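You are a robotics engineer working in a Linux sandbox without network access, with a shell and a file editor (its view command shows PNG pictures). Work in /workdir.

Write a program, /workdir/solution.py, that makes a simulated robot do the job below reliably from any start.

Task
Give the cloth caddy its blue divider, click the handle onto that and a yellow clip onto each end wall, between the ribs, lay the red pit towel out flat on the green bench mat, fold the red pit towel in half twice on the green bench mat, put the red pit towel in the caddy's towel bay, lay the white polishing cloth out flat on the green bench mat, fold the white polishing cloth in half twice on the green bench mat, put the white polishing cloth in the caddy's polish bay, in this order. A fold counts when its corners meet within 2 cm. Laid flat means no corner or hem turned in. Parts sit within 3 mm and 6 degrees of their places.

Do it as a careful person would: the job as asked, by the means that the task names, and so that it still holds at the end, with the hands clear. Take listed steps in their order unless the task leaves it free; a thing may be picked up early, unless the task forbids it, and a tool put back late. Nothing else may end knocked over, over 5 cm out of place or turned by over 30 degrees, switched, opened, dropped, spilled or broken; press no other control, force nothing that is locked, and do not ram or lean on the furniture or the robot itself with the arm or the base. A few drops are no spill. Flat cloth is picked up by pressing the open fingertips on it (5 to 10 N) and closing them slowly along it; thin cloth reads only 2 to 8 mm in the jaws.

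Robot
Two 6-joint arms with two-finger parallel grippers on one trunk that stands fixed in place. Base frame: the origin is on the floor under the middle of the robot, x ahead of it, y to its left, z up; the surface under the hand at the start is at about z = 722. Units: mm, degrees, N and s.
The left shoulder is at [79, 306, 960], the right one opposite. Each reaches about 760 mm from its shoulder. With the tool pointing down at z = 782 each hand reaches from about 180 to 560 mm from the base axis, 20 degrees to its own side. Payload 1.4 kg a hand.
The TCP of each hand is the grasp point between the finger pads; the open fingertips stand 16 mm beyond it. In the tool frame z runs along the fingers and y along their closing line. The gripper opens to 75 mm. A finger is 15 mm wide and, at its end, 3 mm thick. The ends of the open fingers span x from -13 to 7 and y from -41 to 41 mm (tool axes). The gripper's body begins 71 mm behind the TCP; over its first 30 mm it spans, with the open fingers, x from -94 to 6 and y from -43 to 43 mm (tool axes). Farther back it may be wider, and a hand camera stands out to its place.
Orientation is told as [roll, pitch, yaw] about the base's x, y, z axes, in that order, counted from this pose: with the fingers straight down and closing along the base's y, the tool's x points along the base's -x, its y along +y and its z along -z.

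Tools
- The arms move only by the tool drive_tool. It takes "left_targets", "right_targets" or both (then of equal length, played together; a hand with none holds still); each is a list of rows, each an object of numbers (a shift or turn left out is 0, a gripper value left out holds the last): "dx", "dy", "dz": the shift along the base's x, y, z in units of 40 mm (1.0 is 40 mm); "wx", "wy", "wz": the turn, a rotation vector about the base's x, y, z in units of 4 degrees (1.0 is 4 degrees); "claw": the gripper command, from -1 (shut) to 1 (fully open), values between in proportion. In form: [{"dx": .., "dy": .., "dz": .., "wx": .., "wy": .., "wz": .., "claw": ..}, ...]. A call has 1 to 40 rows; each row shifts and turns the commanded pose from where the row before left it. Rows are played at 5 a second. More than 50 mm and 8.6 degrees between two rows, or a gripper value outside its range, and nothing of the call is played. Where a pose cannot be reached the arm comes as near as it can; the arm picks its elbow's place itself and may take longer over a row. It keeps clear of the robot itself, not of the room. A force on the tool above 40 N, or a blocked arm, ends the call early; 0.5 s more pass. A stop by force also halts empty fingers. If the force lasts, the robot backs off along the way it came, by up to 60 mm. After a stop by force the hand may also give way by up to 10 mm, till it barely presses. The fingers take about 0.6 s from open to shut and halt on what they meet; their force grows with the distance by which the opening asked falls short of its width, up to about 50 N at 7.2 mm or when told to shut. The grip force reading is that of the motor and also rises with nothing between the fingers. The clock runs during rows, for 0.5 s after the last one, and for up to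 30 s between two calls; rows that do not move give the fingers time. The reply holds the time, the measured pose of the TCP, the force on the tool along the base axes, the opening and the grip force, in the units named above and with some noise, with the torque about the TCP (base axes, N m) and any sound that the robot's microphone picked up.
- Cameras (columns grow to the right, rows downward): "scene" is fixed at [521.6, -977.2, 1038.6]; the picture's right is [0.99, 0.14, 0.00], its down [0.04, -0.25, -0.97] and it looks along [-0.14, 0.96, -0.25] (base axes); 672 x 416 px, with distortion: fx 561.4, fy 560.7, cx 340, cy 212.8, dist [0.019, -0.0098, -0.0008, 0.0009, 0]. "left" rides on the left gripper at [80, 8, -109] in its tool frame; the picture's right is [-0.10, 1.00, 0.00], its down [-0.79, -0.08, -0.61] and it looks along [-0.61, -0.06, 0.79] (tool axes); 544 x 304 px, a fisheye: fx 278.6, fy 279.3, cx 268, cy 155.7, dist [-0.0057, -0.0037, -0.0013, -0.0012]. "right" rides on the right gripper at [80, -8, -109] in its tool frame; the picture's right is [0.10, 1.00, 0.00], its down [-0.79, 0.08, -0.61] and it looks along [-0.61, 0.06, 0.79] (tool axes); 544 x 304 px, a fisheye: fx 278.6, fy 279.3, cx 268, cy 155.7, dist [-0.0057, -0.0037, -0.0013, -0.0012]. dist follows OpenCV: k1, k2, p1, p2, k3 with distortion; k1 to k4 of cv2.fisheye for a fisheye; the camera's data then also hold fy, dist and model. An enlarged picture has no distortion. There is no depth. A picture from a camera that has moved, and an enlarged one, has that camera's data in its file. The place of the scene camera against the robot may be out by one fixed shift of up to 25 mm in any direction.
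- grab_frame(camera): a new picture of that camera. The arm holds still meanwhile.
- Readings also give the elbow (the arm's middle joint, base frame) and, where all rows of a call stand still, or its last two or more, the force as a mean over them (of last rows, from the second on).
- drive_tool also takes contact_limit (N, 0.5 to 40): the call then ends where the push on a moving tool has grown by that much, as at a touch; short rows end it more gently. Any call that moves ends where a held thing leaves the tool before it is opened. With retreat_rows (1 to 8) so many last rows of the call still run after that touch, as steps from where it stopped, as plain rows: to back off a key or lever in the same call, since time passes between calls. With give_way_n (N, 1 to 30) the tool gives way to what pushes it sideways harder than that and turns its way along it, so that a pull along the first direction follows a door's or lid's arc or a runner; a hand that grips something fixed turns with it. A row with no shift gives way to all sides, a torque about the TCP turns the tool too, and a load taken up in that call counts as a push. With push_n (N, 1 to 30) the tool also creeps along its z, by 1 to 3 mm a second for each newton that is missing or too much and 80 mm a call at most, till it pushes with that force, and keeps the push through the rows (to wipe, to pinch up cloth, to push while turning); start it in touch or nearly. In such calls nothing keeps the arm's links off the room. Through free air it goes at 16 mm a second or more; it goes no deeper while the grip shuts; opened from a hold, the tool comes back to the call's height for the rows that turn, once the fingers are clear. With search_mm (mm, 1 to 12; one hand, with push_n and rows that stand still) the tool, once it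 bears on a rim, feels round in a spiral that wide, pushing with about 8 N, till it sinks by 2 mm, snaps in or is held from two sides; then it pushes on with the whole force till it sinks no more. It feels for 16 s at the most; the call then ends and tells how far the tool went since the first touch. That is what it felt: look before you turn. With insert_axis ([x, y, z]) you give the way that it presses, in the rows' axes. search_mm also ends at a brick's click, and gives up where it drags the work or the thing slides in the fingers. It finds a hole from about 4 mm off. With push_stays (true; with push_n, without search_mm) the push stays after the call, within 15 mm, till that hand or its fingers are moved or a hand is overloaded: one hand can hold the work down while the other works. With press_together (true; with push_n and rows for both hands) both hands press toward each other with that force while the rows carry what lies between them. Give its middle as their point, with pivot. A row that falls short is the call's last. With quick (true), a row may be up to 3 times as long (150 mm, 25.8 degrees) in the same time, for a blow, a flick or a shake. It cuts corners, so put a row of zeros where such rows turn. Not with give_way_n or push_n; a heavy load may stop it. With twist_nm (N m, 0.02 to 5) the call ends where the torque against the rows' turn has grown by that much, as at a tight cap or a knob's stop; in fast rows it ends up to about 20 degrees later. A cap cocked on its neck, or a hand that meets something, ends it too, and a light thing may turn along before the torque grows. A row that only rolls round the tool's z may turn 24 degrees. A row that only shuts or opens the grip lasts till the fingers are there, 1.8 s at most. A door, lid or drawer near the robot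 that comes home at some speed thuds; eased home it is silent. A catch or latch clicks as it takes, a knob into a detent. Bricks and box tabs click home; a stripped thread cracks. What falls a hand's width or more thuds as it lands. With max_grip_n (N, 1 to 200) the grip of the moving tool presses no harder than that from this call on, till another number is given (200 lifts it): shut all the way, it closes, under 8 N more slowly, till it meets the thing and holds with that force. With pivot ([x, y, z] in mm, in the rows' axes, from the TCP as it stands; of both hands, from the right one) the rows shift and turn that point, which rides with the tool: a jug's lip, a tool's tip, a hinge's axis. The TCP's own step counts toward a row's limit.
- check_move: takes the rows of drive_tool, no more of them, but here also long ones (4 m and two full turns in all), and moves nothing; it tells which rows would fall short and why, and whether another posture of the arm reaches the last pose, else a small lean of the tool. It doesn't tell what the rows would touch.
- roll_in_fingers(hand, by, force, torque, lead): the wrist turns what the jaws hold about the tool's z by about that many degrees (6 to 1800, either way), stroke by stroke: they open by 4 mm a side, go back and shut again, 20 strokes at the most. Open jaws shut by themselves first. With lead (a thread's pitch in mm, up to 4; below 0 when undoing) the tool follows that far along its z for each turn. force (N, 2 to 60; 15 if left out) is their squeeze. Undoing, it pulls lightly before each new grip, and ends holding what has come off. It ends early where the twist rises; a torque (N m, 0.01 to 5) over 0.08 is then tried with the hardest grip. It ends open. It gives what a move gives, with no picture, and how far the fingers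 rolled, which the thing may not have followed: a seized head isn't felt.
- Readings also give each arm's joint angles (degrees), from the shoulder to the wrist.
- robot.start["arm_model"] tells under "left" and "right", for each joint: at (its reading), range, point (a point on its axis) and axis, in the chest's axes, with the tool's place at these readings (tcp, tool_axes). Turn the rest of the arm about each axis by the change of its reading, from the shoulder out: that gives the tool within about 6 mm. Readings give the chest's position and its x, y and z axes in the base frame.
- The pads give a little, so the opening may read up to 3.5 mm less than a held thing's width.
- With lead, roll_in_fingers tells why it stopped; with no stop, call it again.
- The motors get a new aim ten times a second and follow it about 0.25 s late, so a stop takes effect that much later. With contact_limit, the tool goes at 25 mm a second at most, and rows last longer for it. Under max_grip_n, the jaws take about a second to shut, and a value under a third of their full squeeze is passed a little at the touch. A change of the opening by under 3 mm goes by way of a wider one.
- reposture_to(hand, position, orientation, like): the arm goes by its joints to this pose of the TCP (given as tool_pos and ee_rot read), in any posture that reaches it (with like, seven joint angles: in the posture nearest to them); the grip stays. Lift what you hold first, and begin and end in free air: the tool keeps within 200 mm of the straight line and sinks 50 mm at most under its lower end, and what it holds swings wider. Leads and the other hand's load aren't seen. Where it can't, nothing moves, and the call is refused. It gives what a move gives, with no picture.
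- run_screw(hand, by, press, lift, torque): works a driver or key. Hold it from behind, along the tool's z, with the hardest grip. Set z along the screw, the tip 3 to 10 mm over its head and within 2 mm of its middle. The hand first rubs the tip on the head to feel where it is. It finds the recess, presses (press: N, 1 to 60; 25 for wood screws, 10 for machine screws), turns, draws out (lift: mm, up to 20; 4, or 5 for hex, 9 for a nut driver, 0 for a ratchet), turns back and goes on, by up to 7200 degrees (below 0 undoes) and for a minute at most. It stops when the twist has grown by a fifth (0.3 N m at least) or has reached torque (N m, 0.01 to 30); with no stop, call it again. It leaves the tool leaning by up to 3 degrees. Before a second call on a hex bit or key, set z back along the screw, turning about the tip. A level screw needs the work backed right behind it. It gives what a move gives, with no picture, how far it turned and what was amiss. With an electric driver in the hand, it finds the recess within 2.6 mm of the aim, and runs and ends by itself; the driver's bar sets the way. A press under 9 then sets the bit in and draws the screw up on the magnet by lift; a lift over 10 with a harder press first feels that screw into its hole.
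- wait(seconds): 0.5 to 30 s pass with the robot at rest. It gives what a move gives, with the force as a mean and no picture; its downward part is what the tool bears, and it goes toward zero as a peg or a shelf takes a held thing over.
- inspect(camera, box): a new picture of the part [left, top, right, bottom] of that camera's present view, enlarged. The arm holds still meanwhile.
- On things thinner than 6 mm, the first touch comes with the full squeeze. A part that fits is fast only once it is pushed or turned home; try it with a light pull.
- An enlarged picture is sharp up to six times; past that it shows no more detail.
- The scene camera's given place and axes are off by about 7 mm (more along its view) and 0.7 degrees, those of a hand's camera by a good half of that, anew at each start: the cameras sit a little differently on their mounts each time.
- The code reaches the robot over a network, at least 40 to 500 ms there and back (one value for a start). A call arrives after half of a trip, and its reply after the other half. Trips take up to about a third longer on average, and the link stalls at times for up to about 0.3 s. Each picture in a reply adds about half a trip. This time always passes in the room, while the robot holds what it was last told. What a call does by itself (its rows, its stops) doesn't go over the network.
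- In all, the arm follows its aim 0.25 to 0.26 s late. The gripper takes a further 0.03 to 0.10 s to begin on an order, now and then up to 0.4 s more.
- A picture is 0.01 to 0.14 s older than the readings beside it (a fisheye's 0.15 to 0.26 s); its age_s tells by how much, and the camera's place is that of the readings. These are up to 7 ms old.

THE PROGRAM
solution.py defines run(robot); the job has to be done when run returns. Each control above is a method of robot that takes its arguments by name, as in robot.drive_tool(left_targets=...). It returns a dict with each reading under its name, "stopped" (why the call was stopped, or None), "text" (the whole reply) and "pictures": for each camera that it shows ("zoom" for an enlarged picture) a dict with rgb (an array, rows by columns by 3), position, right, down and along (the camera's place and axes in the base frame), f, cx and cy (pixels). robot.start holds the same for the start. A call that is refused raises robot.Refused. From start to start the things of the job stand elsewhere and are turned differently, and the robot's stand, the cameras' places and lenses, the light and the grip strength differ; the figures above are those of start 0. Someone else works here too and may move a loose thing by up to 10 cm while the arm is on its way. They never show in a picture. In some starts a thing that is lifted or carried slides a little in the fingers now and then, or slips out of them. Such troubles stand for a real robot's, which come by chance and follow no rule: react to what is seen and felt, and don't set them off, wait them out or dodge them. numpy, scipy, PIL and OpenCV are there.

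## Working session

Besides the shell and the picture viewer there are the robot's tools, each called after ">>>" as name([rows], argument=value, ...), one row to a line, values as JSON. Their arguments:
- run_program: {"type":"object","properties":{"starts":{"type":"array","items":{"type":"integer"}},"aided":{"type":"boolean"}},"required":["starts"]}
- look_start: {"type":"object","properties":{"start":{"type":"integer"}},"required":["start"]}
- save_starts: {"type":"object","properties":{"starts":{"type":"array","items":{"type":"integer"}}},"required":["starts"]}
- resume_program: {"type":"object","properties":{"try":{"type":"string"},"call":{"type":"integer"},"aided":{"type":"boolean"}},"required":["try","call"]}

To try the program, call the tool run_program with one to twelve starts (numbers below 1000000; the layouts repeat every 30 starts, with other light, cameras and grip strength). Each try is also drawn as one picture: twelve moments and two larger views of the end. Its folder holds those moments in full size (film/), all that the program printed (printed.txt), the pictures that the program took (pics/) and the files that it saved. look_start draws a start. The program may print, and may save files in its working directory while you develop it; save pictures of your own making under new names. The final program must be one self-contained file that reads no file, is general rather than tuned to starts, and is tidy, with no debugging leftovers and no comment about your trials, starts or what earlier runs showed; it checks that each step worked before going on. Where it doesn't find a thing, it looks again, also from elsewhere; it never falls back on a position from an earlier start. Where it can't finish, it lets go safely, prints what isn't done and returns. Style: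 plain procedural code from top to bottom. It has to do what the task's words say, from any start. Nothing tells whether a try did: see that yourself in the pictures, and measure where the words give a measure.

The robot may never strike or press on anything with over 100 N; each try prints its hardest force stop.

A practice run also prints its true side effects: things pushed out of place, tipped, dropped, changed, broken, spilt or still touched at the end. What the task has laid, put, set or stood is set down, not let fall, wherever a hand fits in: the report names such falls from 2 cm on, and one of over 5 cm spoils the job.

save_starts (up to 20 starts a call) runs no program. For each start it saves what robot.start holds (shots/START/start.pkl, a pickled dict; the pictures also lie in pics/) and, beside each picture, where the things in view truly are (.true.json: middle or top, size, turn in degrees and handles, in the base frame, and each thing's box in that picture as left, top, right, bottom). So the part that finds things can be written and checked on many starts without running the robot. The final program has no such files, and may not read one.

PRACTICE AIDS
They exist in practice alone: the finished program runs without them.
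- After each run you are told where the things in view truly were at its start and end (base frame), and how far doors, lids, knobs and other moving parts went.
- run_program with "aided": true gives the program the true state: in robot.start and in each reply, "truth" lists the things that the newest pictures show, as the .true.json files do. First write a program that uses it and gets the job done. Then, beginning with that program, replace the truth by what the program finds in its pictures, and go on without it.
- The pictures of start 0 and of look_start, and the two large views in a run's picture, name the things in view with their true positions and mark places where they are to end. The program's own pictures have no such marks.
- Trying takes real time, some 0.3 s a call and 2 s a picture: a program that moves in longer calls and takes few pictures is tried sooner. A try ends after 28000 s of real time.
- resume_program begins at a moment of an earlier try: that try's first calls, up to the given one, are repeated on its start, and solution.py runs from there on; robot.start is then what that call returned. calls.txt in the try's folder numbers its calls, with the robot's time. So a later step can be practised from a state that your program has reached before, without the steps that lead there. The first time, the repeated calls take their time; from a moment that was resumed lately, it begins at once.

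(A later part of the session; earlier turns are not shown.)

```bash
cd /workdir; sed -n 1,330p src/d_cloth.py
```

```text
# ---------------------------------------------------------------- seeing cloth

CELL = 1.5  # the size of a pixel in a cloth's map
EAST, NORTH = np.array([1.0, 0.0, 0.0]), np.array([0.0, 1.0, 0.0])
V = dict(span=36, margin=7, force=6, shift=1, release='iron', iron=2, stroke=0, height=14, drag=70, tug=2, edge=5, thrust=2, bite=30, h2=7, h4=12, style='diag')


def on_mat(x, y, height=0.0):
    return place(frame('mat'), [x, y, MAT_TOP + height])


def work_spot():
    """The place on the mat for the middle of an open cloth, where both hands reach it best."""
    return on_mat(np.clip(418 - frame('mat')[0][0], -24, 24), 8)


def cloth_evidence(view, cloth, grid):
    """Above zero where the line of sight to a point of a grid meets the cloth."""
    evidence = sample(tint(view, cloth['colour']), project(view, grid))
    behind = sight_crossing(view, grid, TABLE)
    evidence[local(frame('mat'), behind)[..., 0] < -MAT[0] / 2 - 28] = -1
    evidence[over_caddy(view, grid, RIM, 9) | over_caddy(view, grid, TABLE, 7)] = -1
    if cloth['colour'] == 'white':
        evidence[sample(np.float32(cover(view, place(S['holder'][0], box_corners(S['holder'][1])))), project(view, grid)) > 0] = -1
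    return evidence


def map_cloth(view, cloth, centre):
    """The cloth as a view shows it from above: its outline, its area and each point's depth inside it. None if it isn't there."""
    grid = ground(centre, 330, CELL)
    evidence = cloth_evidence(view, cloth, grid)
    wood = np.uint8((sample(tint(view, 'wood'), project(view, grid)) > 0) | (sample(tint(view, 'green'), project(view, grid)) > 0))
    wood = cv2.morphologyEx(wood, cv2.MORPH_OPEN, np.ones((7, 7)))
    if not wood.any():
        return None
    bench = cv2.fillConvexPoly(np.zeros_like(wood), cv2.convexHull(cv2.findNonZero(wood)), 1)
    mask = cv2.morphologyEx(np.uint8(evidence > 0) * bench, cv2.MORPH_OPEN, cv2.getStructuringElement(cv2.MORPH_CROSS, (3, 3)))
    contours = cv2.findContours(cv2.morphologyEx(mask, cv2.MORPH_CLOSE, np.ones((5, 5))), cv2.RETR_EXTERNAL, cv2.CHAIN_APPROX_NONE)[0]
    contour = max(contours, key=cv2.contourArea, default=None)
    if contour is None or cv2.contourArea(contour) * CELL ** 2 < 0.1 * cloth['side'] ** 2:
        return None
    mask = cv2.drawContours(np.zeros_like(mask), [contour], 0, 1, -1)
    outline = grid[contour[::-1, 0, 1], contour[::-1, 0, 0]]
    outline = (np.roll(outline, 1, 0) + 2 * outline + np.roll(outline, -1, 0)) / 4
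    run = np.r_[0, np.cumsum(length(np.diff(outline, axis=0)))]
    outline = np.column_stack([np.interp(np.arange(run[-1]), run, axis) for axis in outline.T])
    unseen = cv2.dilate(np.uint8(np.isnan(evidence)), np.ones((5, 5)))
    return {'grid': grid, 'depth': cv2.distanceTransform(mask, cv2.DIST_L2, 5) * CELL, 'outline': outline, 'view': view,
            'middle': grid[mask > 0].mean(0), 'open': mask.sum() * (CELL / cloth['side']) ** 2, 'whole': (unseen & mask).sum() < 12}


def depth_at(shape, points):
    cells = np.clip(((points - shape['grid'][0, 0])[..., :2] / CELL).round().astype(int), 0, len(shape['grid']) - 1)
    return shape['depth'][cells[..., 1], cells[..., 0]]


def see_cloth(cloth, near, thickness=3):
    """Maps the cloth from above with the right camera, searching the bench for it if need be."""
    for centre in [near, on_mat(70, -250), on_mat(0, 0), on_mat(230, -120), on_mat(-60, -280)]:
        shape = None
        for height in (370, 420, 460):
            park('left')
            travel('right', sight_pose('right', centre, height, slant=0.04), 75)
            stagger()
            view = look('right', BELOW)
            loosen('mat', 0.5)
            locate(view, 7, ('mat',), 0.4)
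            shape = map_cloth(view, cloth, at_height(centre, MAT_TOP + thickness))
            if not shape or shape['whole'] and length((shape['middle'] - centre) * FLAT) < 110:
                break
            centre = at_height(shape['middle'], MAT_TOP)
        if shape:
            note_shape(cloth, shape)
            return shape
    raise RuntimeError(f"the {cloth['name']} was not found")


def bends(outline, reach):
    """By how much the outline turns at each point, judged over a length to either side."""
    before, after = outline - np.roll(outline, reach, 0), np.roll(outline, -reach, 0) - outline
    return wrap(bearing(after.T) - bearing(before.T))


def cloth_tips(shape):
    """The outline's points, each with how much it looks like one of the cloth's own corners, from 0 to 1."""
    outline = shape['outline']
    near, far = bends(outline, 8), bends(outline, 26)
    strength, found = near + far, []
    for index in np.argsort(-strength):
        if strength[index] < 65 or len(found) == 7:
            break
        if all(abs(wrap(index - tip['index'], len(outline))) > 24 for tip in found):
            likeness = np.exp(-(min(far[index] - 86, 0) / 28) ** 2 - (min(near[index] - 72, 0) / 30) ** 2)
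            found.append({'index': index, 'point': outline[index], 'likeness': likeness,
                          'inward': unit(outline[index - 26] + outline[(index + 26) % len(outline)] - 2 * outline[index])})
    return found


def four_sides(shape):
    """The corners of the four-sided figure that best follows the outline, and how far the outline strays from it.

    The corners run: far left, near left, near right, far right."""
    outline = shape['outline']
    corners = np.c_[cv2.boxPoints(cv2.minAreaRect(np.float32(outline[:, :2]))), [MAT_TOP] * 4]
    corners = corners[np.argsort(bearing((corners - corners.mean(0)).T))]
    corners = max((np.roll(corners, shift, 0) for shift in range(4)), key=lambda order: unit(order[0] - order[1])[0])
    for _ in range(3):
        ways = np.roll(corners, -1, 0) - corners
        across = np.cross(unit(ways)[:, None], outline - corners[:, None])[..., 2]
        along = ((outline - corners[:, None]) * ways[:, None]).sum(2) / length(ways)[:, None] ** 2
        lines = []
        for side in range(4):
            points = outline[(np.abs(across).argmin(0) == side) & (np.abs(along[side] - 0.5) < 0.42), :2]
            if len(points) < 10:
                return corners, np.inf
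            dx, dy, x, y = cv2.fitLine(np.float32(points), cv2.DIST_HUBER, 0, 0.01, 0.01)[:, 0]
            lines.append([dy, -dx, dx * y - dy * x])
        crossings = np.cross(np.roll(lines, 1, 0), lines).astype(float)
        if np.abs(crossings[:, 2]).min() < 0.5:
            return corners, np.inf
        corners = np.c_[crossings[:, :2] / crossings[:, 2:], [MAT_TOP] * 4]
    blunt = length((outline - corners[:, None]) * FLAT).min(1).max()
    return corners, max(np.abs(across).min(0).max(), 0.7 * blunt)


def sides_of(corners):
    return length(np.roll(corners, -1, 0) - corners)


# ---------------------------------------------------------------- holding cloth

def obstacles():
    return caddy_walls() + fitted_parts() + [S['holder']]


def strain(hand, pose, shape, boxes):
    """A cost that grows as a pose nears the arm's limits, the robot's trunk or a thing on the bench. Also gives the arm's balls."""
    balls, points = balls_at(hand, pose), place(pose, shape)
    room = clearance(points, boxes) if points[:, 2].min() < TABLE + 90 else 99
    return max(0, 3 - reserve(hand, pose)) ** 2 + max(0, 14 - trunk_room(balls)) ** 2 + 4 * max(0, 7 - room) ** 2, balls


def crowding(left, right):
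    return (np.maximum(0, 26 - arms_apart(left, right)) ** 3).sum(axis=(-1, -2)) ** (2 / 3) / 3


def upper_hand(hand, gap):
    points = hand_points(hand, gap)
    return points[points[:, 2] < 2][::2]


def touches(hand, inner, outer):
    """The ways to set the open fingertips down on two points, each with its cost."""
    gap, found = length(outer - inner) - 3, []
    shape, boxes = upper_hand(hand, gap), obstacles()
    for side in (1, -1):
        across = side * unit(outer - inner)
        down = unit(across * across[2] - UP)
        for tilt in (0, 12, 22, 30, 36, 40, 44, 48, 52, -12, -24):
            rotation = turn(-tilt * across) @ np.column_stack([np.cross(across, down), across, down])
            pose = (inner + outer) / 2 - rotation @ TIP, rotation
            if reserve(hand, pose) > -6:
                cost, balls = strain(hand, pose, shape, boxes)
                if cost < 90:
                    found.append({'hand': hand, 'inner': inner, 'outer': outer, 'side': side, 'pose': pose, 'gap': gap,
                                  'cost': cost / 20 + max(tilt, -2 * tilt) / 30, 'balls': balls + (inner - outer) * [0.6, 0.6, 0]})
    return found


def best_pair(lefts, rights):
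    """The cheapest pinch for each hand such that the arms stay apart, and their cost."""
    if not lefts or not rights:
        return np.inf, None
    lefts, rights = (sorted(found, key=lambda pinch: pinch['cost'])[:70] for found in (lefts, rights))
    balls, costs = np.array([pinch['balls'] for pinch in rights]), np.array([pinch['cost'] for pinch in rights])
    crowded = np.array([crowding(pinch['balls'], balls) for pinch in lefts])
    costs = np.where(crowded < 110, crowded / 20 + costs + [[pinch['cost']] for pinch in lefts], np.inf)
    left, right = np.unravel_index(costs.argmin(), costs.shape)
    return costs.min(), [lefts[left], rights[right]] if costs.min() < np.inf else None


def roomy(ends):
    """Poses with the fingertips at the given points, turned from the given rotations as far as makes room. Also gives the strain left."""
    poses = {hand: leaning(hand, *ends[hand]) for hand in ends}
    shapes, boxes = {hand: upper_hand(hand, max(24, S['claw'][hand])) for hand in ends}, obstacles()
    states = {hand: strain(hand, poses[hand], shapes[hand], boxes) if hand in ends else (0, balls_at(hand, goal(hand))) for hand in SIDE}
    cost = states['left'][0] + states['right'][0] + crowding(states['left'][1], states['right'][1])
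    for _ in range(30):
        best = cost - 2, None, None
        for hand in ends if cost > 4 else ():
            for axis in np.r_[np.eye(3), -np.eye(3)]:
                pose = pivoted(poses[hand], ends[hand][0], 4 * axis)
                trial = dict(states, **{hand: strain(hand, pose, shapes[hand], boxes)})
                total = trial['left'][0] + trial['right'][0] + crowding(trial['left'][1], trial['right'][1])
                if total < best[0]:
                    best = total, dict(poses, **{hand: pose}), trial
        if not best[1]:
            break
        cost, poses, states = best
    return poses, cost


def carry_cloth(ends, step=35, claw=None, push=None):
    """Queues straight moves of the fingertips to points; each hand takes up the given rotation as nearly as it can."""
    last, _ = roomy(ends)
    count = max(rows_needed(hand, last[hand], step) for hand in ends)
    longest = max(len(queue) for queue in S['queue'].values())
    for hand in ends:
        pause(hand, longest - len(S['queue'][hand]))
    for rest in range(count, 0, -1):
        poses = last if rest == 1 else roomy({hand: (((rest - 1) * place(goal(hand), TIP) + ends[hand][0]) / rest,
                                                     pose_at(hand, ((rest - 1) * S['goal'][hand] + joints_for(hand, last[hand])) / rest)[1]) for hand in ends})[0]
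        for hand, pose in poses.items():
            plan(hand, pose, None if claw is None else S['claw'][hand] + (claw - S['claw'][hand]) / rest, rows=1,
                 push=None if push is None else S['push'][hand] + (push - S['push'][hand]) / rest)


def shift_hands(hands, shift, step=35, **options):
    carry_cloth({hand: (place(goal(hand), TIP) + shift, goal(hand)[1]) for hand in hands}, step, **options)


def has_cloth(hand):
    return 0.5 < opening(hand) < 40


def approach(pinches):
    """Brings the open hands over their pinches, and a hand that has none out of the way. Tells whether they got there."""
    poses = {pinch['hand']: pinch['pose'] for pinch in pinches}
    for pinch in pinches:
        hand = pinch['hand']
        travel(hand, pivoted(leaning(hand, pinch['inner'] + 105 * UP, pinch['pose'][1]), arm_base(hand), 7 * SIDE[hand] * (len(pinches) - 1) * UP), pinch['gap'])
    for hand in SIDE.keys() - poses.keys():
        park(hand)
    stagger()
    for height, step in ((66, 30), (26, 22), (12, 8)):
        carry_cloth({hand: (place(pose, TIP) + height * UP, pose[1]) for hand, pose in poses.items()}, step)
    plan_together({hand: raised(pose, 10) for hand, pose in poses.items()})
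    return play()


def pinch_up(pinches):
    """Presses the open fingertips on the cloth, closes them along it and lifts a little. Tells whether every hand has cloth."""
    todo = pinches if approach(pinches) else []
    aims = {pinch['hand']: shifted(pinch['pose'], 0.6 * (place(pinch['pose'], TIP) - tips(pinch['hand'])).clip(-6, 6) * FLAT) for pinch in todo}
    for again in (0, 1) if todo else ():
        for pinch in todo:
            hand, inward = pinch['hand'], pinch['inner'] - pinch['outer']
            force = pinch.get('force', V['force']) + 3 * again
            if again:
                plan(hand, claw=pinch['gap'] + 10, rows=2)
                plan(hand, shifted(aims[hand], 5 * unit(inward) + 22 * UP), rows=2)
            plan(hand, shifted(aims[hand], 5 * again * unit(inward)), rows=3)
            plan(hand, rows=2, push=-force * UP)
            note_pressed(todo, pinch)
        for pinch in todo:
            hand, inward = pinch['hand'], pinch['inner'] - pinch['outer']
            plan(hand, shifted(goal(hand), pinch.get('shift', 1) * inward * [0.5, 0.5, 0]), 0, rows=7, push=S['push'][hand] + pinch.get('thrust', 0) * unit(inward * FLAT))
            pause(hand, 2)
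        play()
        note_pinch('shut', todo)
        for pinch in todo:
            pinch['held'] = tips(pinch['hand'])
            relax(pinch['hand'])
            plan(pinch['hand'], raised(goal(pinch['hand']), 16), rows=2)
        play()
        note_pinch('lifted', todo)
        todo = [pinch for pinch in todo if not has_cloth(pinch['hand'])]
        if not todo:
            return True
    drop_cloth([pinch['hand'] for pinch in pinches])
    return False


def drop_cloth(hands, gap=26, away=np.zeros(3)):
    """Opens hands that hold cloth close over the bench, and lifts them away."""
    for hand in hands:
        plan(hand, claw=max(gap, opening(hand) + 14 * has_cloth(hand)), rows=2)
        pause(hand, 1)
    shift_hands(hands, away + 14 * UP, 12)
    shift_hands(hands, 50 * UP, 26)
    play()


def carried(hands):
    """Runs the queued carrying. If it is cut short, sets the cloth down over the mat and tells so."""
    if play():
        return True
    middle = np.mean([tips(hand) for hand in hands], 0)
    shift_hands(hands, at_height(work_spot() + [-50, 20, 0], max(middle[2], MAT_TOP + 200)) - middle, 25)
    play()
    shift_hands(hands, (MAT_TOP + 50 - min(tips(hand)[2] for hand in hands)) * UP, 25)
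    play()
    drop_cloth(hands, 40)
    return False


def upright(rotation):
    """The rotation with its lean taken out."""
    return turn(unit(np.cross(rotation[:, 2], -UP)) * np.degrees(np.arccos(np.clip(-rotation[2, 2], -1, 1)))) @ rotation


def lay(ends, way, drop, drag):
    """Lays cloth that hangs by a drop down along a way, so that the fingertips end as given (point, rotation)."""
    for back, height, step in ((drop + drag, drop + 18, 35), (drop + drag, drop + 13, 2), (0.6 * drag + 25, 40, 26), (0, 0, 16)):
        carry_cloth({hand: (at_height(point - way * back, max(MAT_TOP + height, point[2])), rotation) for hand, (point, rotation) in ends.items()}, step)
    return carried(list(ends))


def smooth_out(pinches, way, level):
    """Undoes pinches that have been brought just over their places: the fingers open along the cloth and stroke it flat."""
    hands, gap = [pinch['hand'] for pinch in pinches], max(pinch['gap'] for pinch in pinches) + 6
    note_held('placed', pinches)
    if V['release'] == 'plain':
        return drop_cloth(hands, away=22 * way)
    carry_cloth({hand: (at_height(place(goal(hand), TIP), level), goal(hand)[1]) for hand in hands}, 7, push=-V['iron'] * UP)
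    outward = {pinch['hand']: goal(pinch['hand'])[1][:, 1] * pinch['side'] * FLAT for pinch in pinches}
    carry_cloth({hand: (place(goal(hand), TIP) + (out - 2 * min(0, out @ way) * way) * gap / 2, goal(hand)[1]) for hand, out in outward.items()}, 4, claw=gap)
    shift_hands(hands, V['stroke'] * way, 7)
    shift_hands(hands, 5 * UP, push=np.zeros(3))
    drop_cloth(hands, gap)


# ---------------------------------------------------------------- laying cloth out flat

def pinch_point(shape, target, across, margin):
    """The point nearest to a target at which both open fingertips stand on the cloth, or None."""
    points = ground(at_height(target, MAT_TOP), 57, CELL).reshape(-1, 3)
    points = points[np.minimum(depth_at(shape, points + across), depth_at(shape, points - across)) >= margin]
    return points[length(points - target).argmin()] if len(points) else None
```

```bash
cd /workdir; sed -n 331,600p src/d_cloth.py; cat src/y_begin.py src/dbg.py src/e7.py
```

```text
def tip_pinches(hand, shape, tip, span, margin):
    """The ways for a hand to pinch up a tip of the cloth."""
    found = []
    for angle in range(-75, 91, 15):
        across = yaw(angle) @ tip['inward'] * span / 2
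        point = pinch_point(shape, tip['point'], across, margin)
        for pinch in [] if point is None else touches(hand, point + across, point - across):
            found.append(dict(pinch, tip=tip['point'], inward=tip['inward'], shift=V['shift'] * min(1, 1.4 * np.cos(np.radians(angle))),
                              cost=pinch['cost'] + length(point - tip['point']) / 15))
    return found


def drag_out(cloth, shape):
    """Lifts the cloth by one tip with the right hand and trails it out across the mat. A corner hangs lowest and lands first."""
    options = [(pinch['cost'] - 6 * tip['likeness'] - length(tip['point'] - shape['middle']) / 50, pinch)
               for tip in cloth_tips(shape) for pinch in tip_pinches('right', shape, tip, 40, 7)]
    if not options:
        raise RuntimeError(f"the {cloth['name']} lies out of reach")
    pinch = min(options, key=lambda option: option[0])[1]
    if not pinch_up([pinch]):
        return
    way = frame('mat')[1] @ yaw(-38)[:, 0]
    rotation = yaw(wrap(bearing(way) - bearing(pinch['inward']), 180)) @ upright(pinch['pose'][1])
    carry_cloth({'right': (at_height((pinch['tip'] + shape['middle']) / 2, MAT_TOP + 290), upright(pinch['pose'][1]))})
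    if lay({'right': (work_spot() + 175 * way + 18 * UP, rotation)}, way, 1.41 * cloth['side'] - 45, 10):
        drop_cloth(['right'], 36, 22 * way)


def choose_corners(cloth, shape):
    """The pinches on two tips that are likeliest to be the ends of one hem, and their merit."""
    tips_seen = cloth_tips(shape)
    note_tips(cloth, tips_seen)
    ways = {hand: [tip_pinches(hand, shape, tip, V['span'], V['margin']) for tip in tips_seen] for hand in SIDE}
    best = -np.inf, None
    for left, lefts in zip(tips_seen, ways['left']):
        for right, rights in zip(tips_seen, ways['right']):
            line = left['point'] - right['point']
            share = length(line) / cloth['side']
            sure = left['likeness'] * right['likeness'] * np.exp(-((share - 0.97) / 0.15) ** 2)
            merit = left['likeness'] + right['likeness'] + 1.5 * sure + 2 * min(share, 2 - share) + note_pair(left, right)
            if length(line) < 95 or abs(wrap(bearing(line) - 105)) > 100 or merit < best[0]:
                continue
            cost, pinches = best_pair(*([dict(pinch, cost=pinch['cost'] + note_style(pinch, unit(line))) for pinch in found] for found in (lefts, rights)))
            if merit - cost / 12 > best[0]:
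                best = merit - cost / 12, pinches
    return best


def stretch(middle, rotations, width, widest):
    """Draws the hands apart until the cloth between them is taut. Gives their distance then."""
    across = frame('mat')[1][:, 1]
    for _ in range(9):
        width = min(width + 28, widest)
        carry_cloth({hand: (middle + SIDE[hand] * across * width / 2, rotations[hand]) for hand in SIDE}, 9)
        play()
        apart = length(tips('left') - tips('right'))
        note('stretch', width, apart, opening('left'), opening('right'))
        if apart < width - 11 or width == widest:
            break
    return apart


def spread(cloth, shape, pinches):
    """Lifts the cloth by two tips, stretches it between the hands and lays it down on the mat."""
    if not pinch_up(pinches):
        return
    left, right = (pinch['tip'] for pinch in pinches)
    ahead, across = frame('mat')[1][:, 0], frame('mat')[1][:, 1]
    swing = yaw(bearing(across) - bearing(left - right))
    rotations = {pinch['hand']: swing @ upright(pinch['pose'][1]) for pinch in pinches}
    width, middle = max(120, length(tips('left') - tips('right')) - 8), work_spot() + 30 * ahead + 285 * UP
    shift_hands(SIDE, np.clip(shape['middle'] - (left + right) / 2, -50, 50) * FLAT + 130 * UP)
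    carry_cloth({hand: (middle + SIDE[hand] * across * width / 2, rotations[hand]) for hand in SIDE})
    width = stretch(middle, rotations, width, cloth['side'] + 30) - 2
    inset = np.mean([abs(swing @ (pinch['inner'] - pinch['tip']) @ ahead) for pinch in pinches])
    note('spread', width, inset, 'body', (pinches[0]['inward'] + pinches[1]['inward']) @ swing.T @ ahead)
    note_cloth(cloth, 'hanging')
    if width < cloth['side'] + 6:
        ends = {hand: (work_spot() - ahead * (cloth['side'] / 2 - inset) + SIDE[hand] * across * width / 2 + V['height'] * UP, rotations[hand]) for hand in SIDE}
        if lay(ends, -ahead, cloth['side'] - inset, V['drag']):
            smooth_out(pinches, -ahead, MAT_TOP + 3)
    else:
        ends = {hand: (work_spot() + yaw(15) @ (SIDE[hand] * across * width / 2 - 60 * ahead) + 22 * UP, yaw(15) @ rotations[hand]) for hand in SIDE}
        if lay(ends, -yaw(15) @ ahead, 0.8 * cloth['side'], 30):
            drop_cloth(list(SIDE), 36, -12 * ahead)


def lies_flat(cloth, shape):
    corners, stray = four_sides(shape)
    on_the_mat = (np.abs(local(frame('mat'), corners)[:, :2]) < MAT[:2] / 2 + 4).all()
    return stray < 9 and (np.abs(sides_of(corners) / cloth['side'] - 1) < 0.055).all() and on_the_mat


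def lay_flat(cloth):
    """Works on the cloth until it lies open and flat on the mat. Gives its map."""
    for attempt in range(V.get('tries', 12)):
        shape = see_cloth(cloth, on_mat(70, -250) if attempt == 0 else work_spot())
        if lies_flat(cloth, shape):
            return shape
        note_attempt(attempt, shape)
        merit, pinches = choose_corners(cloth, shape)
        if merit > 1.2:
            spread(cloth, shape, pinches)
        else:
            drag_out(cloth, shape)
    raise RuntimeError(f"the {cloth['name']} would not lie flat")


def tug(point, shift):
    """Slides the top layer of cloth along with the shut fingertips."""
    touch = min(touches('right', point - 2 * unit(shift), point + 2 * unit(shift)) + touches('right', point - 2 * NORTH, point + 2 * NORTH),
                key=lambda touch: touch['cost'], default=None)
    if not touch or not approach([touch]):
        return
    shift_hands(['right'], -10 * UP, 4, push=-V['tug'] * UP)
    play()
    start = tips('right')
    for _ in range(3):
        rest = (start + shift - tips('right')) * FLAT
        if rest @ unit(shift) < 2:
            break
        shift_hands(['right'], rest, 6)
        play()
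        note_held('tugged', [touch], tips('right') - start)
    relax('right')
    shift_hands(['right'], 40 * UP, 20)


# ---------------------------------------------------------------- folding and stowing

def top_pinches(hand, point, outward, span, slack):
    """The ways to pinch up the top layer at a point."""
    return [dict(touch, cost=touch['cost'] + (off / 15) ** 2, tip=point, shift=0) for off in range(-slack, slack + 1, 10)
            for touch in touches(hand, point - yaw(off) @ outward * span / 2, point + yaw(off) @ outward * span / 2)]


def edge_pinches(hand, point, outward, bite, thickness, slack, inset=0):
    """The ways to pinch up all layers at a point of the outline: one finger comes down beside the cloth, the other on it."""
    hub = point - inset * outward
    return [dict(touch, cost=touch['cost'] + (off / 25) ** 2, tip=point, force=V['edge'], thrust=V['thrust']) for off in range(-slack, slack + 1, 15)
            for touch in touches(hand, hub - yaw(off) @ outward * (bite - inset) + thickness * UP, hub + yaw(off) @ outward * (7 + inset))]


def fold_by_ridge(cloth, pinches, swing, end, way):
    """Pinches up the fold's line, lifts it till the halves hang together and lays them down with the fold at an end point."""
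    if not pinch_up(pinches):
        return
    middle, drop = np.mean([pinch['held'] for pinch in pinches], 0), cloth['side'] / 2 - 8
    shift_hands(SIDE, (drop - 2) * UP, 20)
    play()
    note_cloth(cloth, 'draped')
    ends = {pinch['hand']: (end + swing @ (pinch['held'] - middle), swing @ upright(pinch['pose'][1])) for pinch in pinches}
    if lay(ends, way, drop, 50):
        note_held('placed', pinches)
        drop_cloth(list(ends), 24, 15 * way)


def fold_by_hem(pinches, targets, level, roll=0):
    """Pinches up the ends of a hem and carries them over to the opposite corners."""
    if not pinch_up(pinches):
        return
    way = unit(np.mean(targets, 0) - np.mean([pinch['tip'] for pinch in pinches], 0))
    ends = []
    for pinch, target in zip(pinches, targets):
        inset = pinch['inner'] - pinch['tip']
        ends.append(at_height(target + inset - 2 * (inset @ way) * way, level + 12))
    for angle in np.radians([30, 60, 90, 120, 150, 180]):
        share = (1 - np.cos(angle)) / 2
        carry_cloth({pinch['hand']: (pinch['held'] + share * (end - pinch['held']) + 0.37 * length(end - pinch['inner']) * np.sin(angle) * UP,
                                     turn(np.cross(UP, way) * roll * share) @ (upright(pinch['pose'][1]) if share > 0.4 else pinch['pose'][1]))
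                     for pinch, end in zip(pinches, ends)}, 20)
    if carried([pinch['hand'] for pinch in pinches]):
        note_scene()
        smooth_out(pinches, way, level - 6)


def first_fold(cloth, shape):
    corners, _ = four_sides(shape)
    left, right = (corners[0] + corners[1]) / 2, (corners[2] + corners[3]) / 2
    line, ahead = unit(left - right), frame('mat')[1][:, 0]
    if V['fold'] == 'hem':
        ways = [[dict(pinch, cost=pinch['cost'] + note_style(pinch, line)) for pinch in
                 tip_pinches(hand, shape, {'point': corner, 'inward': unit(corners.mean(0) - corner)}, V['span'], V['margin'])]
                for hand, corner in (('left', corners[0]), ('right', corners[3]))]
        _, pinches = best_pair(*ways)
        if pinches:
            fold_by_hem(pinches, corners[1:3], MAT_TOP + 12)
            return -ahead
    if V['fold'] == 'along':
        _, pinches = best_pair(top_pinches('left', left - 20 * line, line, 30, 20), top_pinches('right', right + 20 * line, -line, 30, 20))
    else:
        _, pinches = best_pair(top_pinches('left', left - 12 * line, np.cross(line, UP), 34, 20), top_pinches('right', right + 12 * line, np.cross(line, UP), 34, 20))
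    if not pinches:
        raise RuntimeError('no fold pinch')
    fold_by_ridge(cloth, pinches, yaw(bearing(ahead) + 90 - bearing(line)), work_spot() - (cloth['side'] / 2 - 15) * ahead + 14 * UP, -ahead)
    return ahead


def corner_pinches(hand, corners, index, bite, thickness):
    outward = unit(unit(corners[index] - corners[index - 1]) + unit(corners[index] - corners[index - 3]))
    return edge_pinches(hand, corners[index], outward, bite, thickness, 45, 10)


def second_fold(cloth, shape, open_side):
    corners, _ = four_sides(shape)
    way = unit(corners[0] + corners[1] - corners[2] - corners[3])
    if V['fold2'] == 'two':
        _, pinches = best_pair(corner_pinches('left', corners, 1, V['bite'], V['h2']), corner_pinches('right', corners, 0, V['bite'], V['h2']))
        fold_by_hem(pinches, corners[[2, 3]], MAT_TOP + 26)
        return -way
    if V['fold2'] == 'one':
        pinch = min(edge_pinches('right', (corners[2] + corners[3]) / 2 + 12 * open_side, -way, V['bite'], V['h2'], 0), key=lambda pinch: pinch['cost'])
        fold_by_hem([pinch], [(corners[0] + corners[1]) / 2 + 12 * open_side], MAT_TOP + 26, 50)
        return way
    near, far = (corners[1] + corners[2]) / 2, (corners[0] + corners[3]) / 2
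    line = unit(far - near)
    _, pinches = best_pair(edge_pinches('left', near, -line, V['bite'] - 6, V['h2'], 45, 8), edge_pinches('right', far, line, V['bite'] - 4, V['h2'], 45, 8))
    fold_by_ridge(cloth, pinches, yaw(-90), work_spot() + [-90, 30, 24], -EAST)
    return None


def stow(cloth, shape, loose):
    """Pinches up the folded cloth at the corner where its own corners lie, and lays it into its bay."""
    corners, _ = four_sides(shape)
    middle, index = corners.mean(0), np.argmax(corners @ loose)
    if V['stow'] == 'two':
        pairs = [(best_pair(corner_pinches('left', corners, left, V['bite'] + 4, V['h4']), corner_pinches('right', corners, right, V['bite'] + 4, V['h4'])), index in (left, right))
                 for left, right in ((1, 2), (1, 0), (0, 3), (2, 3))]
        pinches = min(pairs, key=lambda pair: pair[0][0] - 10 * pair[1])[0][1]
    elif V['stow'] == 'corner':
        pinches = [min(corner_pinches('right', corners, index, 48, V['h4'] + 3), key=lambda pinch: pinch['cost'])]
    else:
        point = 0.62 * corners[index] + 0.38 * corners[index ^ 1]
        pinches = [min(edge_pinches('right', point, unit(corners[index] - corners[3 - index]), 45, V['h4'] + 3, 15), key=lambda pinch: pinch['cost'])]
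    held = np.mean([pinch['inner'] for pinch in pinches], 0)
    way = unit(np.sum([pinch['outer'] - pinch['inner'] for pinch in pinches], 0) * FLAT) if len(pinches) == 1 else unit((held - middle) * FLAT)
    drop, bay, options = ((held - corners) @ way).max(), place(frame('caddy'), [BAY[cloth['bay']], 0, FLOOR + 30]), []
    for quarter in (0, 90, -90, 180):
        swing = yaw(quarter + wrap(bearing(frame('caddy')[1][:, 0]) - bearing(corners[0] - corners[1]), 90))
        ends = {pinch['hand']: (bay + swing @ ((0.8 * pinch['inner'] + 0.2 * pinch['outer'] - middle) * FLAT + 4 * way), swing @ pinch['pose'][1]) for pinch in pinches}
        poses, cost = roomy(ends)
        options.append((cost + abs(quarter) / 6 + sum(length(turn_vector(poses[hand][1] @ ends[hand][1].T) * [1, 1, 2]) for hand in ends) / 3, ends, swing @ way))
    cost, ends, onward = min(options, key=lambda option: option[0])
    note('stow', cost, onward, drop)
    if not pinch_up(pinches):
        return
    hands, top = list(ends), TABLE + drop + 110
    shift_hands(hands, 0.8 * drop * UP - 0.4 * drop * way, 20)
    shift_hands(hands, (top - place(goal(hands[0]), TIP)[2]) * UP)
    carry_cloth({hand: (at_height(point - onward * (drop - 35), top), rotation) for hand, (point, rotation) in ends.items()}, 28)
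    if not carried(hands):
        return
    note_cloth(cloth, 'over bay')
    for back, height, step in ((drop - 35, drop + 35, 20), (drop - 2, drop + 10, 14), (drop - 40, drop - 22, 14), (0, 0, 14)):
        carry_cloth({hand: (at_height(point - onward * back, max(FLOOR + height, point[2])), rotation) for hand, (point, rotation) in ends.items()}, step)
    play()
    note_held('placed', pinches)
    drop_cloth(hands, 30)
def begin(robot):
    S.clear()
    S.update(robot=robot, reply=robot.start, command={}, goal={}, lead={}, trim={}, push={}, fitted=[], held={}, snaps=0,
             queue={hand: [] for hand in SIDE}, calibration=np.r_[ARM_GUESS, ARM_GUESS, np.zeros(6)],
             covariance=np.diag(np.r_[ARM_SPREAD, ARM_SPREAD, np.ones(6)] ** 2))
    S['claw'] = {hand: opening(hand) for hand in SIDE}
    S['mount'] = {hand: compose(invert(reading(hand)), picture_pose(robot.start['pictures'][hand])) for hand in SIDE}
    for hand in SIDE:
        forget_command(hand)


import pickle, time, os, threading, traceback, sys
cv2.setNumThreads(1)
np.set_printoptions(suppress=True,linewidth=200,precision=1,floatmode='fixed')
LOG=[];VIEWS=[];TRUTH={};T0=time.time()
START=int(os.getcwd().split('start')[-1].split('_')[0])
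def log(*a):
    with open('log.txt','a') as f: print(len(LOG),*[round(x,2) if isinstance(x,float) else {k:round(float(y),2) for k,y in x.items()} if isinstance(x,dict) else x for x in a],file=f)
class Spy:
    def __init__(s,robot): s.r=robot;s.start=robot.start;s.Refused=robot.Refused;s.note(robot.start)
    def note(s,r):
        for n in {t['name'] for t in r.get('truth',[])}: TRUTH[n]=[t for t in r['truth'] if t['name']==n]
    def __getattr__(s,name):
        def f(**k):
            t=time.time();r=getattr(s.r,name)(**k);s.note(r)
            d={a:b for a,b in r.items() if a!='pictures'}
            who='>'.join(x.name for x in traceback.extract_stack()[:-1] if x.name in globals() and x.name not in('run','main','play','look'))
            LOG.append((name,k,d,dict(S['command']),who,time.time()-t,{h:goal(h) for h in SIDE},S['calibration'].copy()))
            if 'left_tool_pos' in r:
                x=[l for l in r['text'].split('\n') if l and not l.startswith(('left_','right_','chest','time','left joints','right joints','stops so'))]
                if x and not all('mean' in l for l in x): log('TEXT',who,x)
            return r
        return f
def note(*a): log(*a)
NAMES={'clip':'yellow label clip','handle':'carrying handle','divider':'blue divider'}
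def true_part(name,near):
    c=TRUTH['cloth caddy'][0];C=(np.array(c['centre'])*FLAT,yaw(c['yaw']+90))
    t=min(TRUTH[NAMES[name]],key=lambda t:length(local(C,t['centre'])-near))
    return local(C,t['centre']),t['yaw']-c['yaw']-90,t.get('tilt')
def note_part(views,name,pose,share):
    for v in views: v.setdefault('parts',[]).append((name,pose))
    q=compose(invert(frame('caddy')),pose);x=[q[0]]
    if NAMES[name] in TRUTH: p,a,t=true_part(name,q[0]);x=['err',q[0]-p,wrap(bearing(q[1][:,0])-a,180),'tilt',t,np.degrees(np.arccos(min(1,q[1][2,2])))]
    log('fit',name,share,*x)
def note_truth(what,name,seat,felt):
    x=[]
    if NAMES[name] in TRUTH: p,a,t=true_part(name,seat[0]);x=['true',p-seat[0],wrap(a-90,180),t]
    log(what,name,'felt',felt,*x)
def note_carries(cs):
    for c in cs: log('carry',c['hand'],c['name'],'cost',c['cost'],'w',c['width'],'tilt',np.degrees(np.arcsin(-c['grip'][1][2,0])),place(c['grip'],TIP),c['target'][0])
_look=look
def look(hand,box=AHEAD):
    v=_look(hand,box);v['call']=len(LOG);v['who']=LOG[-1][4];v['gap']=opening(hand);v['tools']={h:tool(h) for h in SIDE}
    flush();VIEWS.append(v);return v
def flush():
    for i,v in enumerate(VIEWS):
        if 'rgb' in v and i<len(VIEWS)-2: VIEWS[i]={a:b for a,b in v.items() if a not in('rgb','hidden')}
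    if VIEWS: VIEWS[-1].setdefault('cal',S['calibration'].copy())
def dump():
    flush();pickle.dump((LOG,[{a:b for a,b in v.items() if a not in('rgb','hidden')} for v in VIEWS],{k:v for k,v in S.items() if k not in('robot','reply')}),open('log.pkl','wb'))
def run(robot):
    def dog(): log('WATCHDOG'); dump(); os._exit(3)
    t=threading.Timer(LIMIT,dog); t.daemon=True; t.start()
    try: main(Spy(robot))
    except Exception: log('EXC',traceback.format_exc()[-700:])
    finally: log('END sim',S['reply']['time_s'],'real',time.time()-T0,'cpu',time.process_time()); dump(); t.cancel()
def offset(): return frame('caddy')[0]-np.array(TRUTH['cloth caddy'][0]['centre'])*FLAT
def own(cloth): return np.array(TRUTH[cloth['name']][0]['own_corners'])+offset()
def note_cloth(cloth,what):
    S['robot'].grab_frame(camera='scene');log_cloth(cloth,what)
def log_cloth(cloth,what):
    t=TRUTH[cloth['name']][0];c=own(cloth)
    log(what,'open',t['lies_open'],'top',t['top_z'],'own',(c-on_mat(0,0)).round().astype(int).tolist(),'d',[int(length((c[i]-c[j])*FLAT)) for i,j in((0,1),(1,2),(2,3),(3,0),(0,2),(1,3))])
def note_shape(cloth,shape):
    S['cloth']=cloth;c,s=four_sides(shape);shape['view']['cloth']=dict(cloth,own=own(cloth),outline=shape['outline'],truth=TRUTH[cloth['name']][0]);shape['view']['pinches']=S['pinched']=[]
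    log('SHAPE',shape['open'],shape['whole'],'stray',float(s),sides_of(c));log_cloth(cloth,'  true')
RNG=np.random.default_rng(START)
def rel(p): return (np.array(p)-on_mat(0,0)).round().astype(int).tolist()
def note_pressed(*a): pass
def note_scene(): S['robot'].grab_frame(camera='scene')
def note_pinch(what,ps):
    if what=='shut': S['pinched']+=[(p['inner'],p['outer']) for p in ps]
    for p in ps:
        h=p['hand'];o=unit((p['outer']-p['inner'])*FLAT);d=tips(h)-p['inner']
        if what=='shut': log(what,h,'open',opening(h),'tilt',round(np.degrees(np.arccos(min(1,-p['pose'][1][2,2])))),'dir',round(bearing(o)),'off',np.array([d@o,np.cross(o,d)[2],tips(h)[2]-724]),'Fz',S['reply'][h+'_wrist_force'][2])
    if what!='shut': log(what,[opening(p['hand']) for p in ps],rel(own(S['cloth'])))
def note_held(what,ps,*a): log(what,[(rel(tips(p['hand'])),opening(p['hand'])) for p in ps],'own',rel(own(S['cloth'])),*a)
def note_tips(cloth,ts):
    c=own(cloth)
    for t in ts:
        d=length((c-t['point'])*FLAT);t['id']=int(d.argmin()) if d.min()<24 else -1
    log('tips',[(t['id'],round(float(t['likeness']),1)) for t in ts])
def note_pair(a,b):
    return V.get('oracle',0)*((a['id']>=0)+(b['id']>=0)+2*(min(a['id'],b['id'])>=0 and (a['id']-b['id'])%2)-1)
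def note_style(p,line):
    o=unit(p['outer']-p['inner']);w={'along':line,'across':np.cross(line,UP),'diag':p['inward'],'trans':np.cross(p['inward'],UP)}[V['style']]
    return 5*(1-(o@w)**2)
def note_attempt(n,shape):
    if 'draw' in V: V['draw'](n,shape)
LIMIT=1600
RED=dict(name='red pit towel',colour='red',side=260.,bay='towel');WHITE=dict(name='white polishing cloth',colour='white',side=250.,bay='polish')
PLAN={2:(RED,dict(fold='hem',fs='along',fold2='two',stow='two',fr='plain')),
      3:(RED,dict(fold='drape',fold2='one',stow='corner',fr='plain',tug=4)),
      25:(RED,dict(fold='along',fold2='two',stow='side',fr='iron',h2=4)),
      18:(RED,dict(fold='hem',fs='trans',fold2='drape',stow='two',fr='iron',h2=10,tug=0.5)),
      6:(WHITE,dict(fold='drape',fold2='two',stow='two',fr='plain')),
      4:(WHITE,dict(fold='hem',fs='along',fold2='one',stow='side',fr='iron',tug=4)),
      24:(WHITE,dict(fold='drape',fold2='drape',stow='corner',fr='plain',h2=4,tug=0.5)),
      5:(WHITE,dict(fold='hem',fs='along',fold2='two',stow='two',fr='plain',h2=10)),
      7:(WHITE,dict(fold='along',fold2='two',stow='corner',fr='iron'))}
def assemble():
    clear_way();change_to('right');calibrate_on('right', 'caddy', [(190, -20, 40)], False)
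    for h,n,e in(('right','divider',0),('left','handle',0),('left','clip',-1),('left','clip',1)):
        log('=====',n,e,S['reply']['time_s']);mount(h,n,e)
def draw(n,shape):
    if shape['open']>.7: V.update(style=RNG.choice(['along','across','diag','trans']),span=RNG.choice([27,35]),margin=RNG.choice([3,6]),release=RNG.choice(['plain','iron']),stroke=RNG.choice([0,15]),height=RNG.choice([12,22]))
    else: V.update(style=RNG.choice(['across','diag']),span=36,margin=7,release='iron',stroke=10,height=14)
    log('--- op',n,S['reply']['time_s'],*[V[k] for k in('style','span','margin','release','stroke','height')])
def close_ups(points):
    for p in points:
        travel('right',sight_pose('right',p,210,slant=.1),75);look('right')
def main(robot):
    begin(robot);survey()
    if START not in PLAN: return assemble()
    cloth,v=PLAN[START];V.update(v,tries=7,oracle=1,draw=draw);S['cloth']=cloth
    S['holder']=((on_mat(190,75,30),np.eye(3)),np.array([30.,180,64]))
    S['fitted']=[((np.array([0,0,746.]),yaw(90)),PLATE),((np.array([0,0,777.]),yaw(90)),TAB),((np.array([0,0,788.]),yaw(90)),SIZE['handle'])]
    if START in(2,6,5):
        p=work_spot();t=touches('right',p,p+36*NORTH)[0];approach([t])
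        for f in(0,3,6): plan('right',t['pose'],rows=3,push=-f*UP);play();log('bare',f,tips('right')-p,S['reply']['right_wrist_force'])
        relax('right')
    try: shape=lay_flat(cloth)
    except RuntimeError as e:
        log(e);shape=see_cloth(cloth,work_spot())
        if shape['open']<.8: return
    log('===== fold',S['reply']['time_s'],V['fold']);V.update(style=V.get('fs'),span=30,margin=4,release=V['fr'],stroke=4)
    for i in range(2):
        side=first_fold(cloth,shape);shape=see_cloth(cloth,work_spot()-60*EAST,10)
        if shape['open']<.75: break
    c,_=four_sides(shape);close_ups([c[0],c[3]] if side[0]>0 else [c[1],c[2]])
    c=own(cloth);c=c[np.argsort(c[:,1])]
    for a,b in(c[:2],c[2:]):
        if a[2]<b[2]: a,b=b,a
        d=(b-a)*FLAT
        if 7<length(d)<45 and a[2]-b[2]>4: log('tug',rel(a),d);tug(at_height(a+16*unit(shape['middle']-a),MAT_TOP+5),d)
    shape=see_cloth(cloth,shape['middle'],10)
    log('===== fold2',S['reply']['time_s'],V['fold2'])
    for i in range(2):
        way=second_fold(cloth,shape,side);shape=see_cloth(cloth,shape['middle']+(50*way if way is not None else 0),18)
        if shape['open']<.42: break
    note_scene();close_ups([own(cloth).mean(0)])
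    log('===== stow',S['reply']['time_s'],V['stow'])
    stow(cloth,shape,own(cloth).mean(0)-shape['middle']);park('right')
    travel('left',sight_pose('left',place(frame('caddy'),[BAY[cloth['bay']],0,FLOOR]),260),75);stagger();look('left');note_cloth(cloth,'stowed')
```

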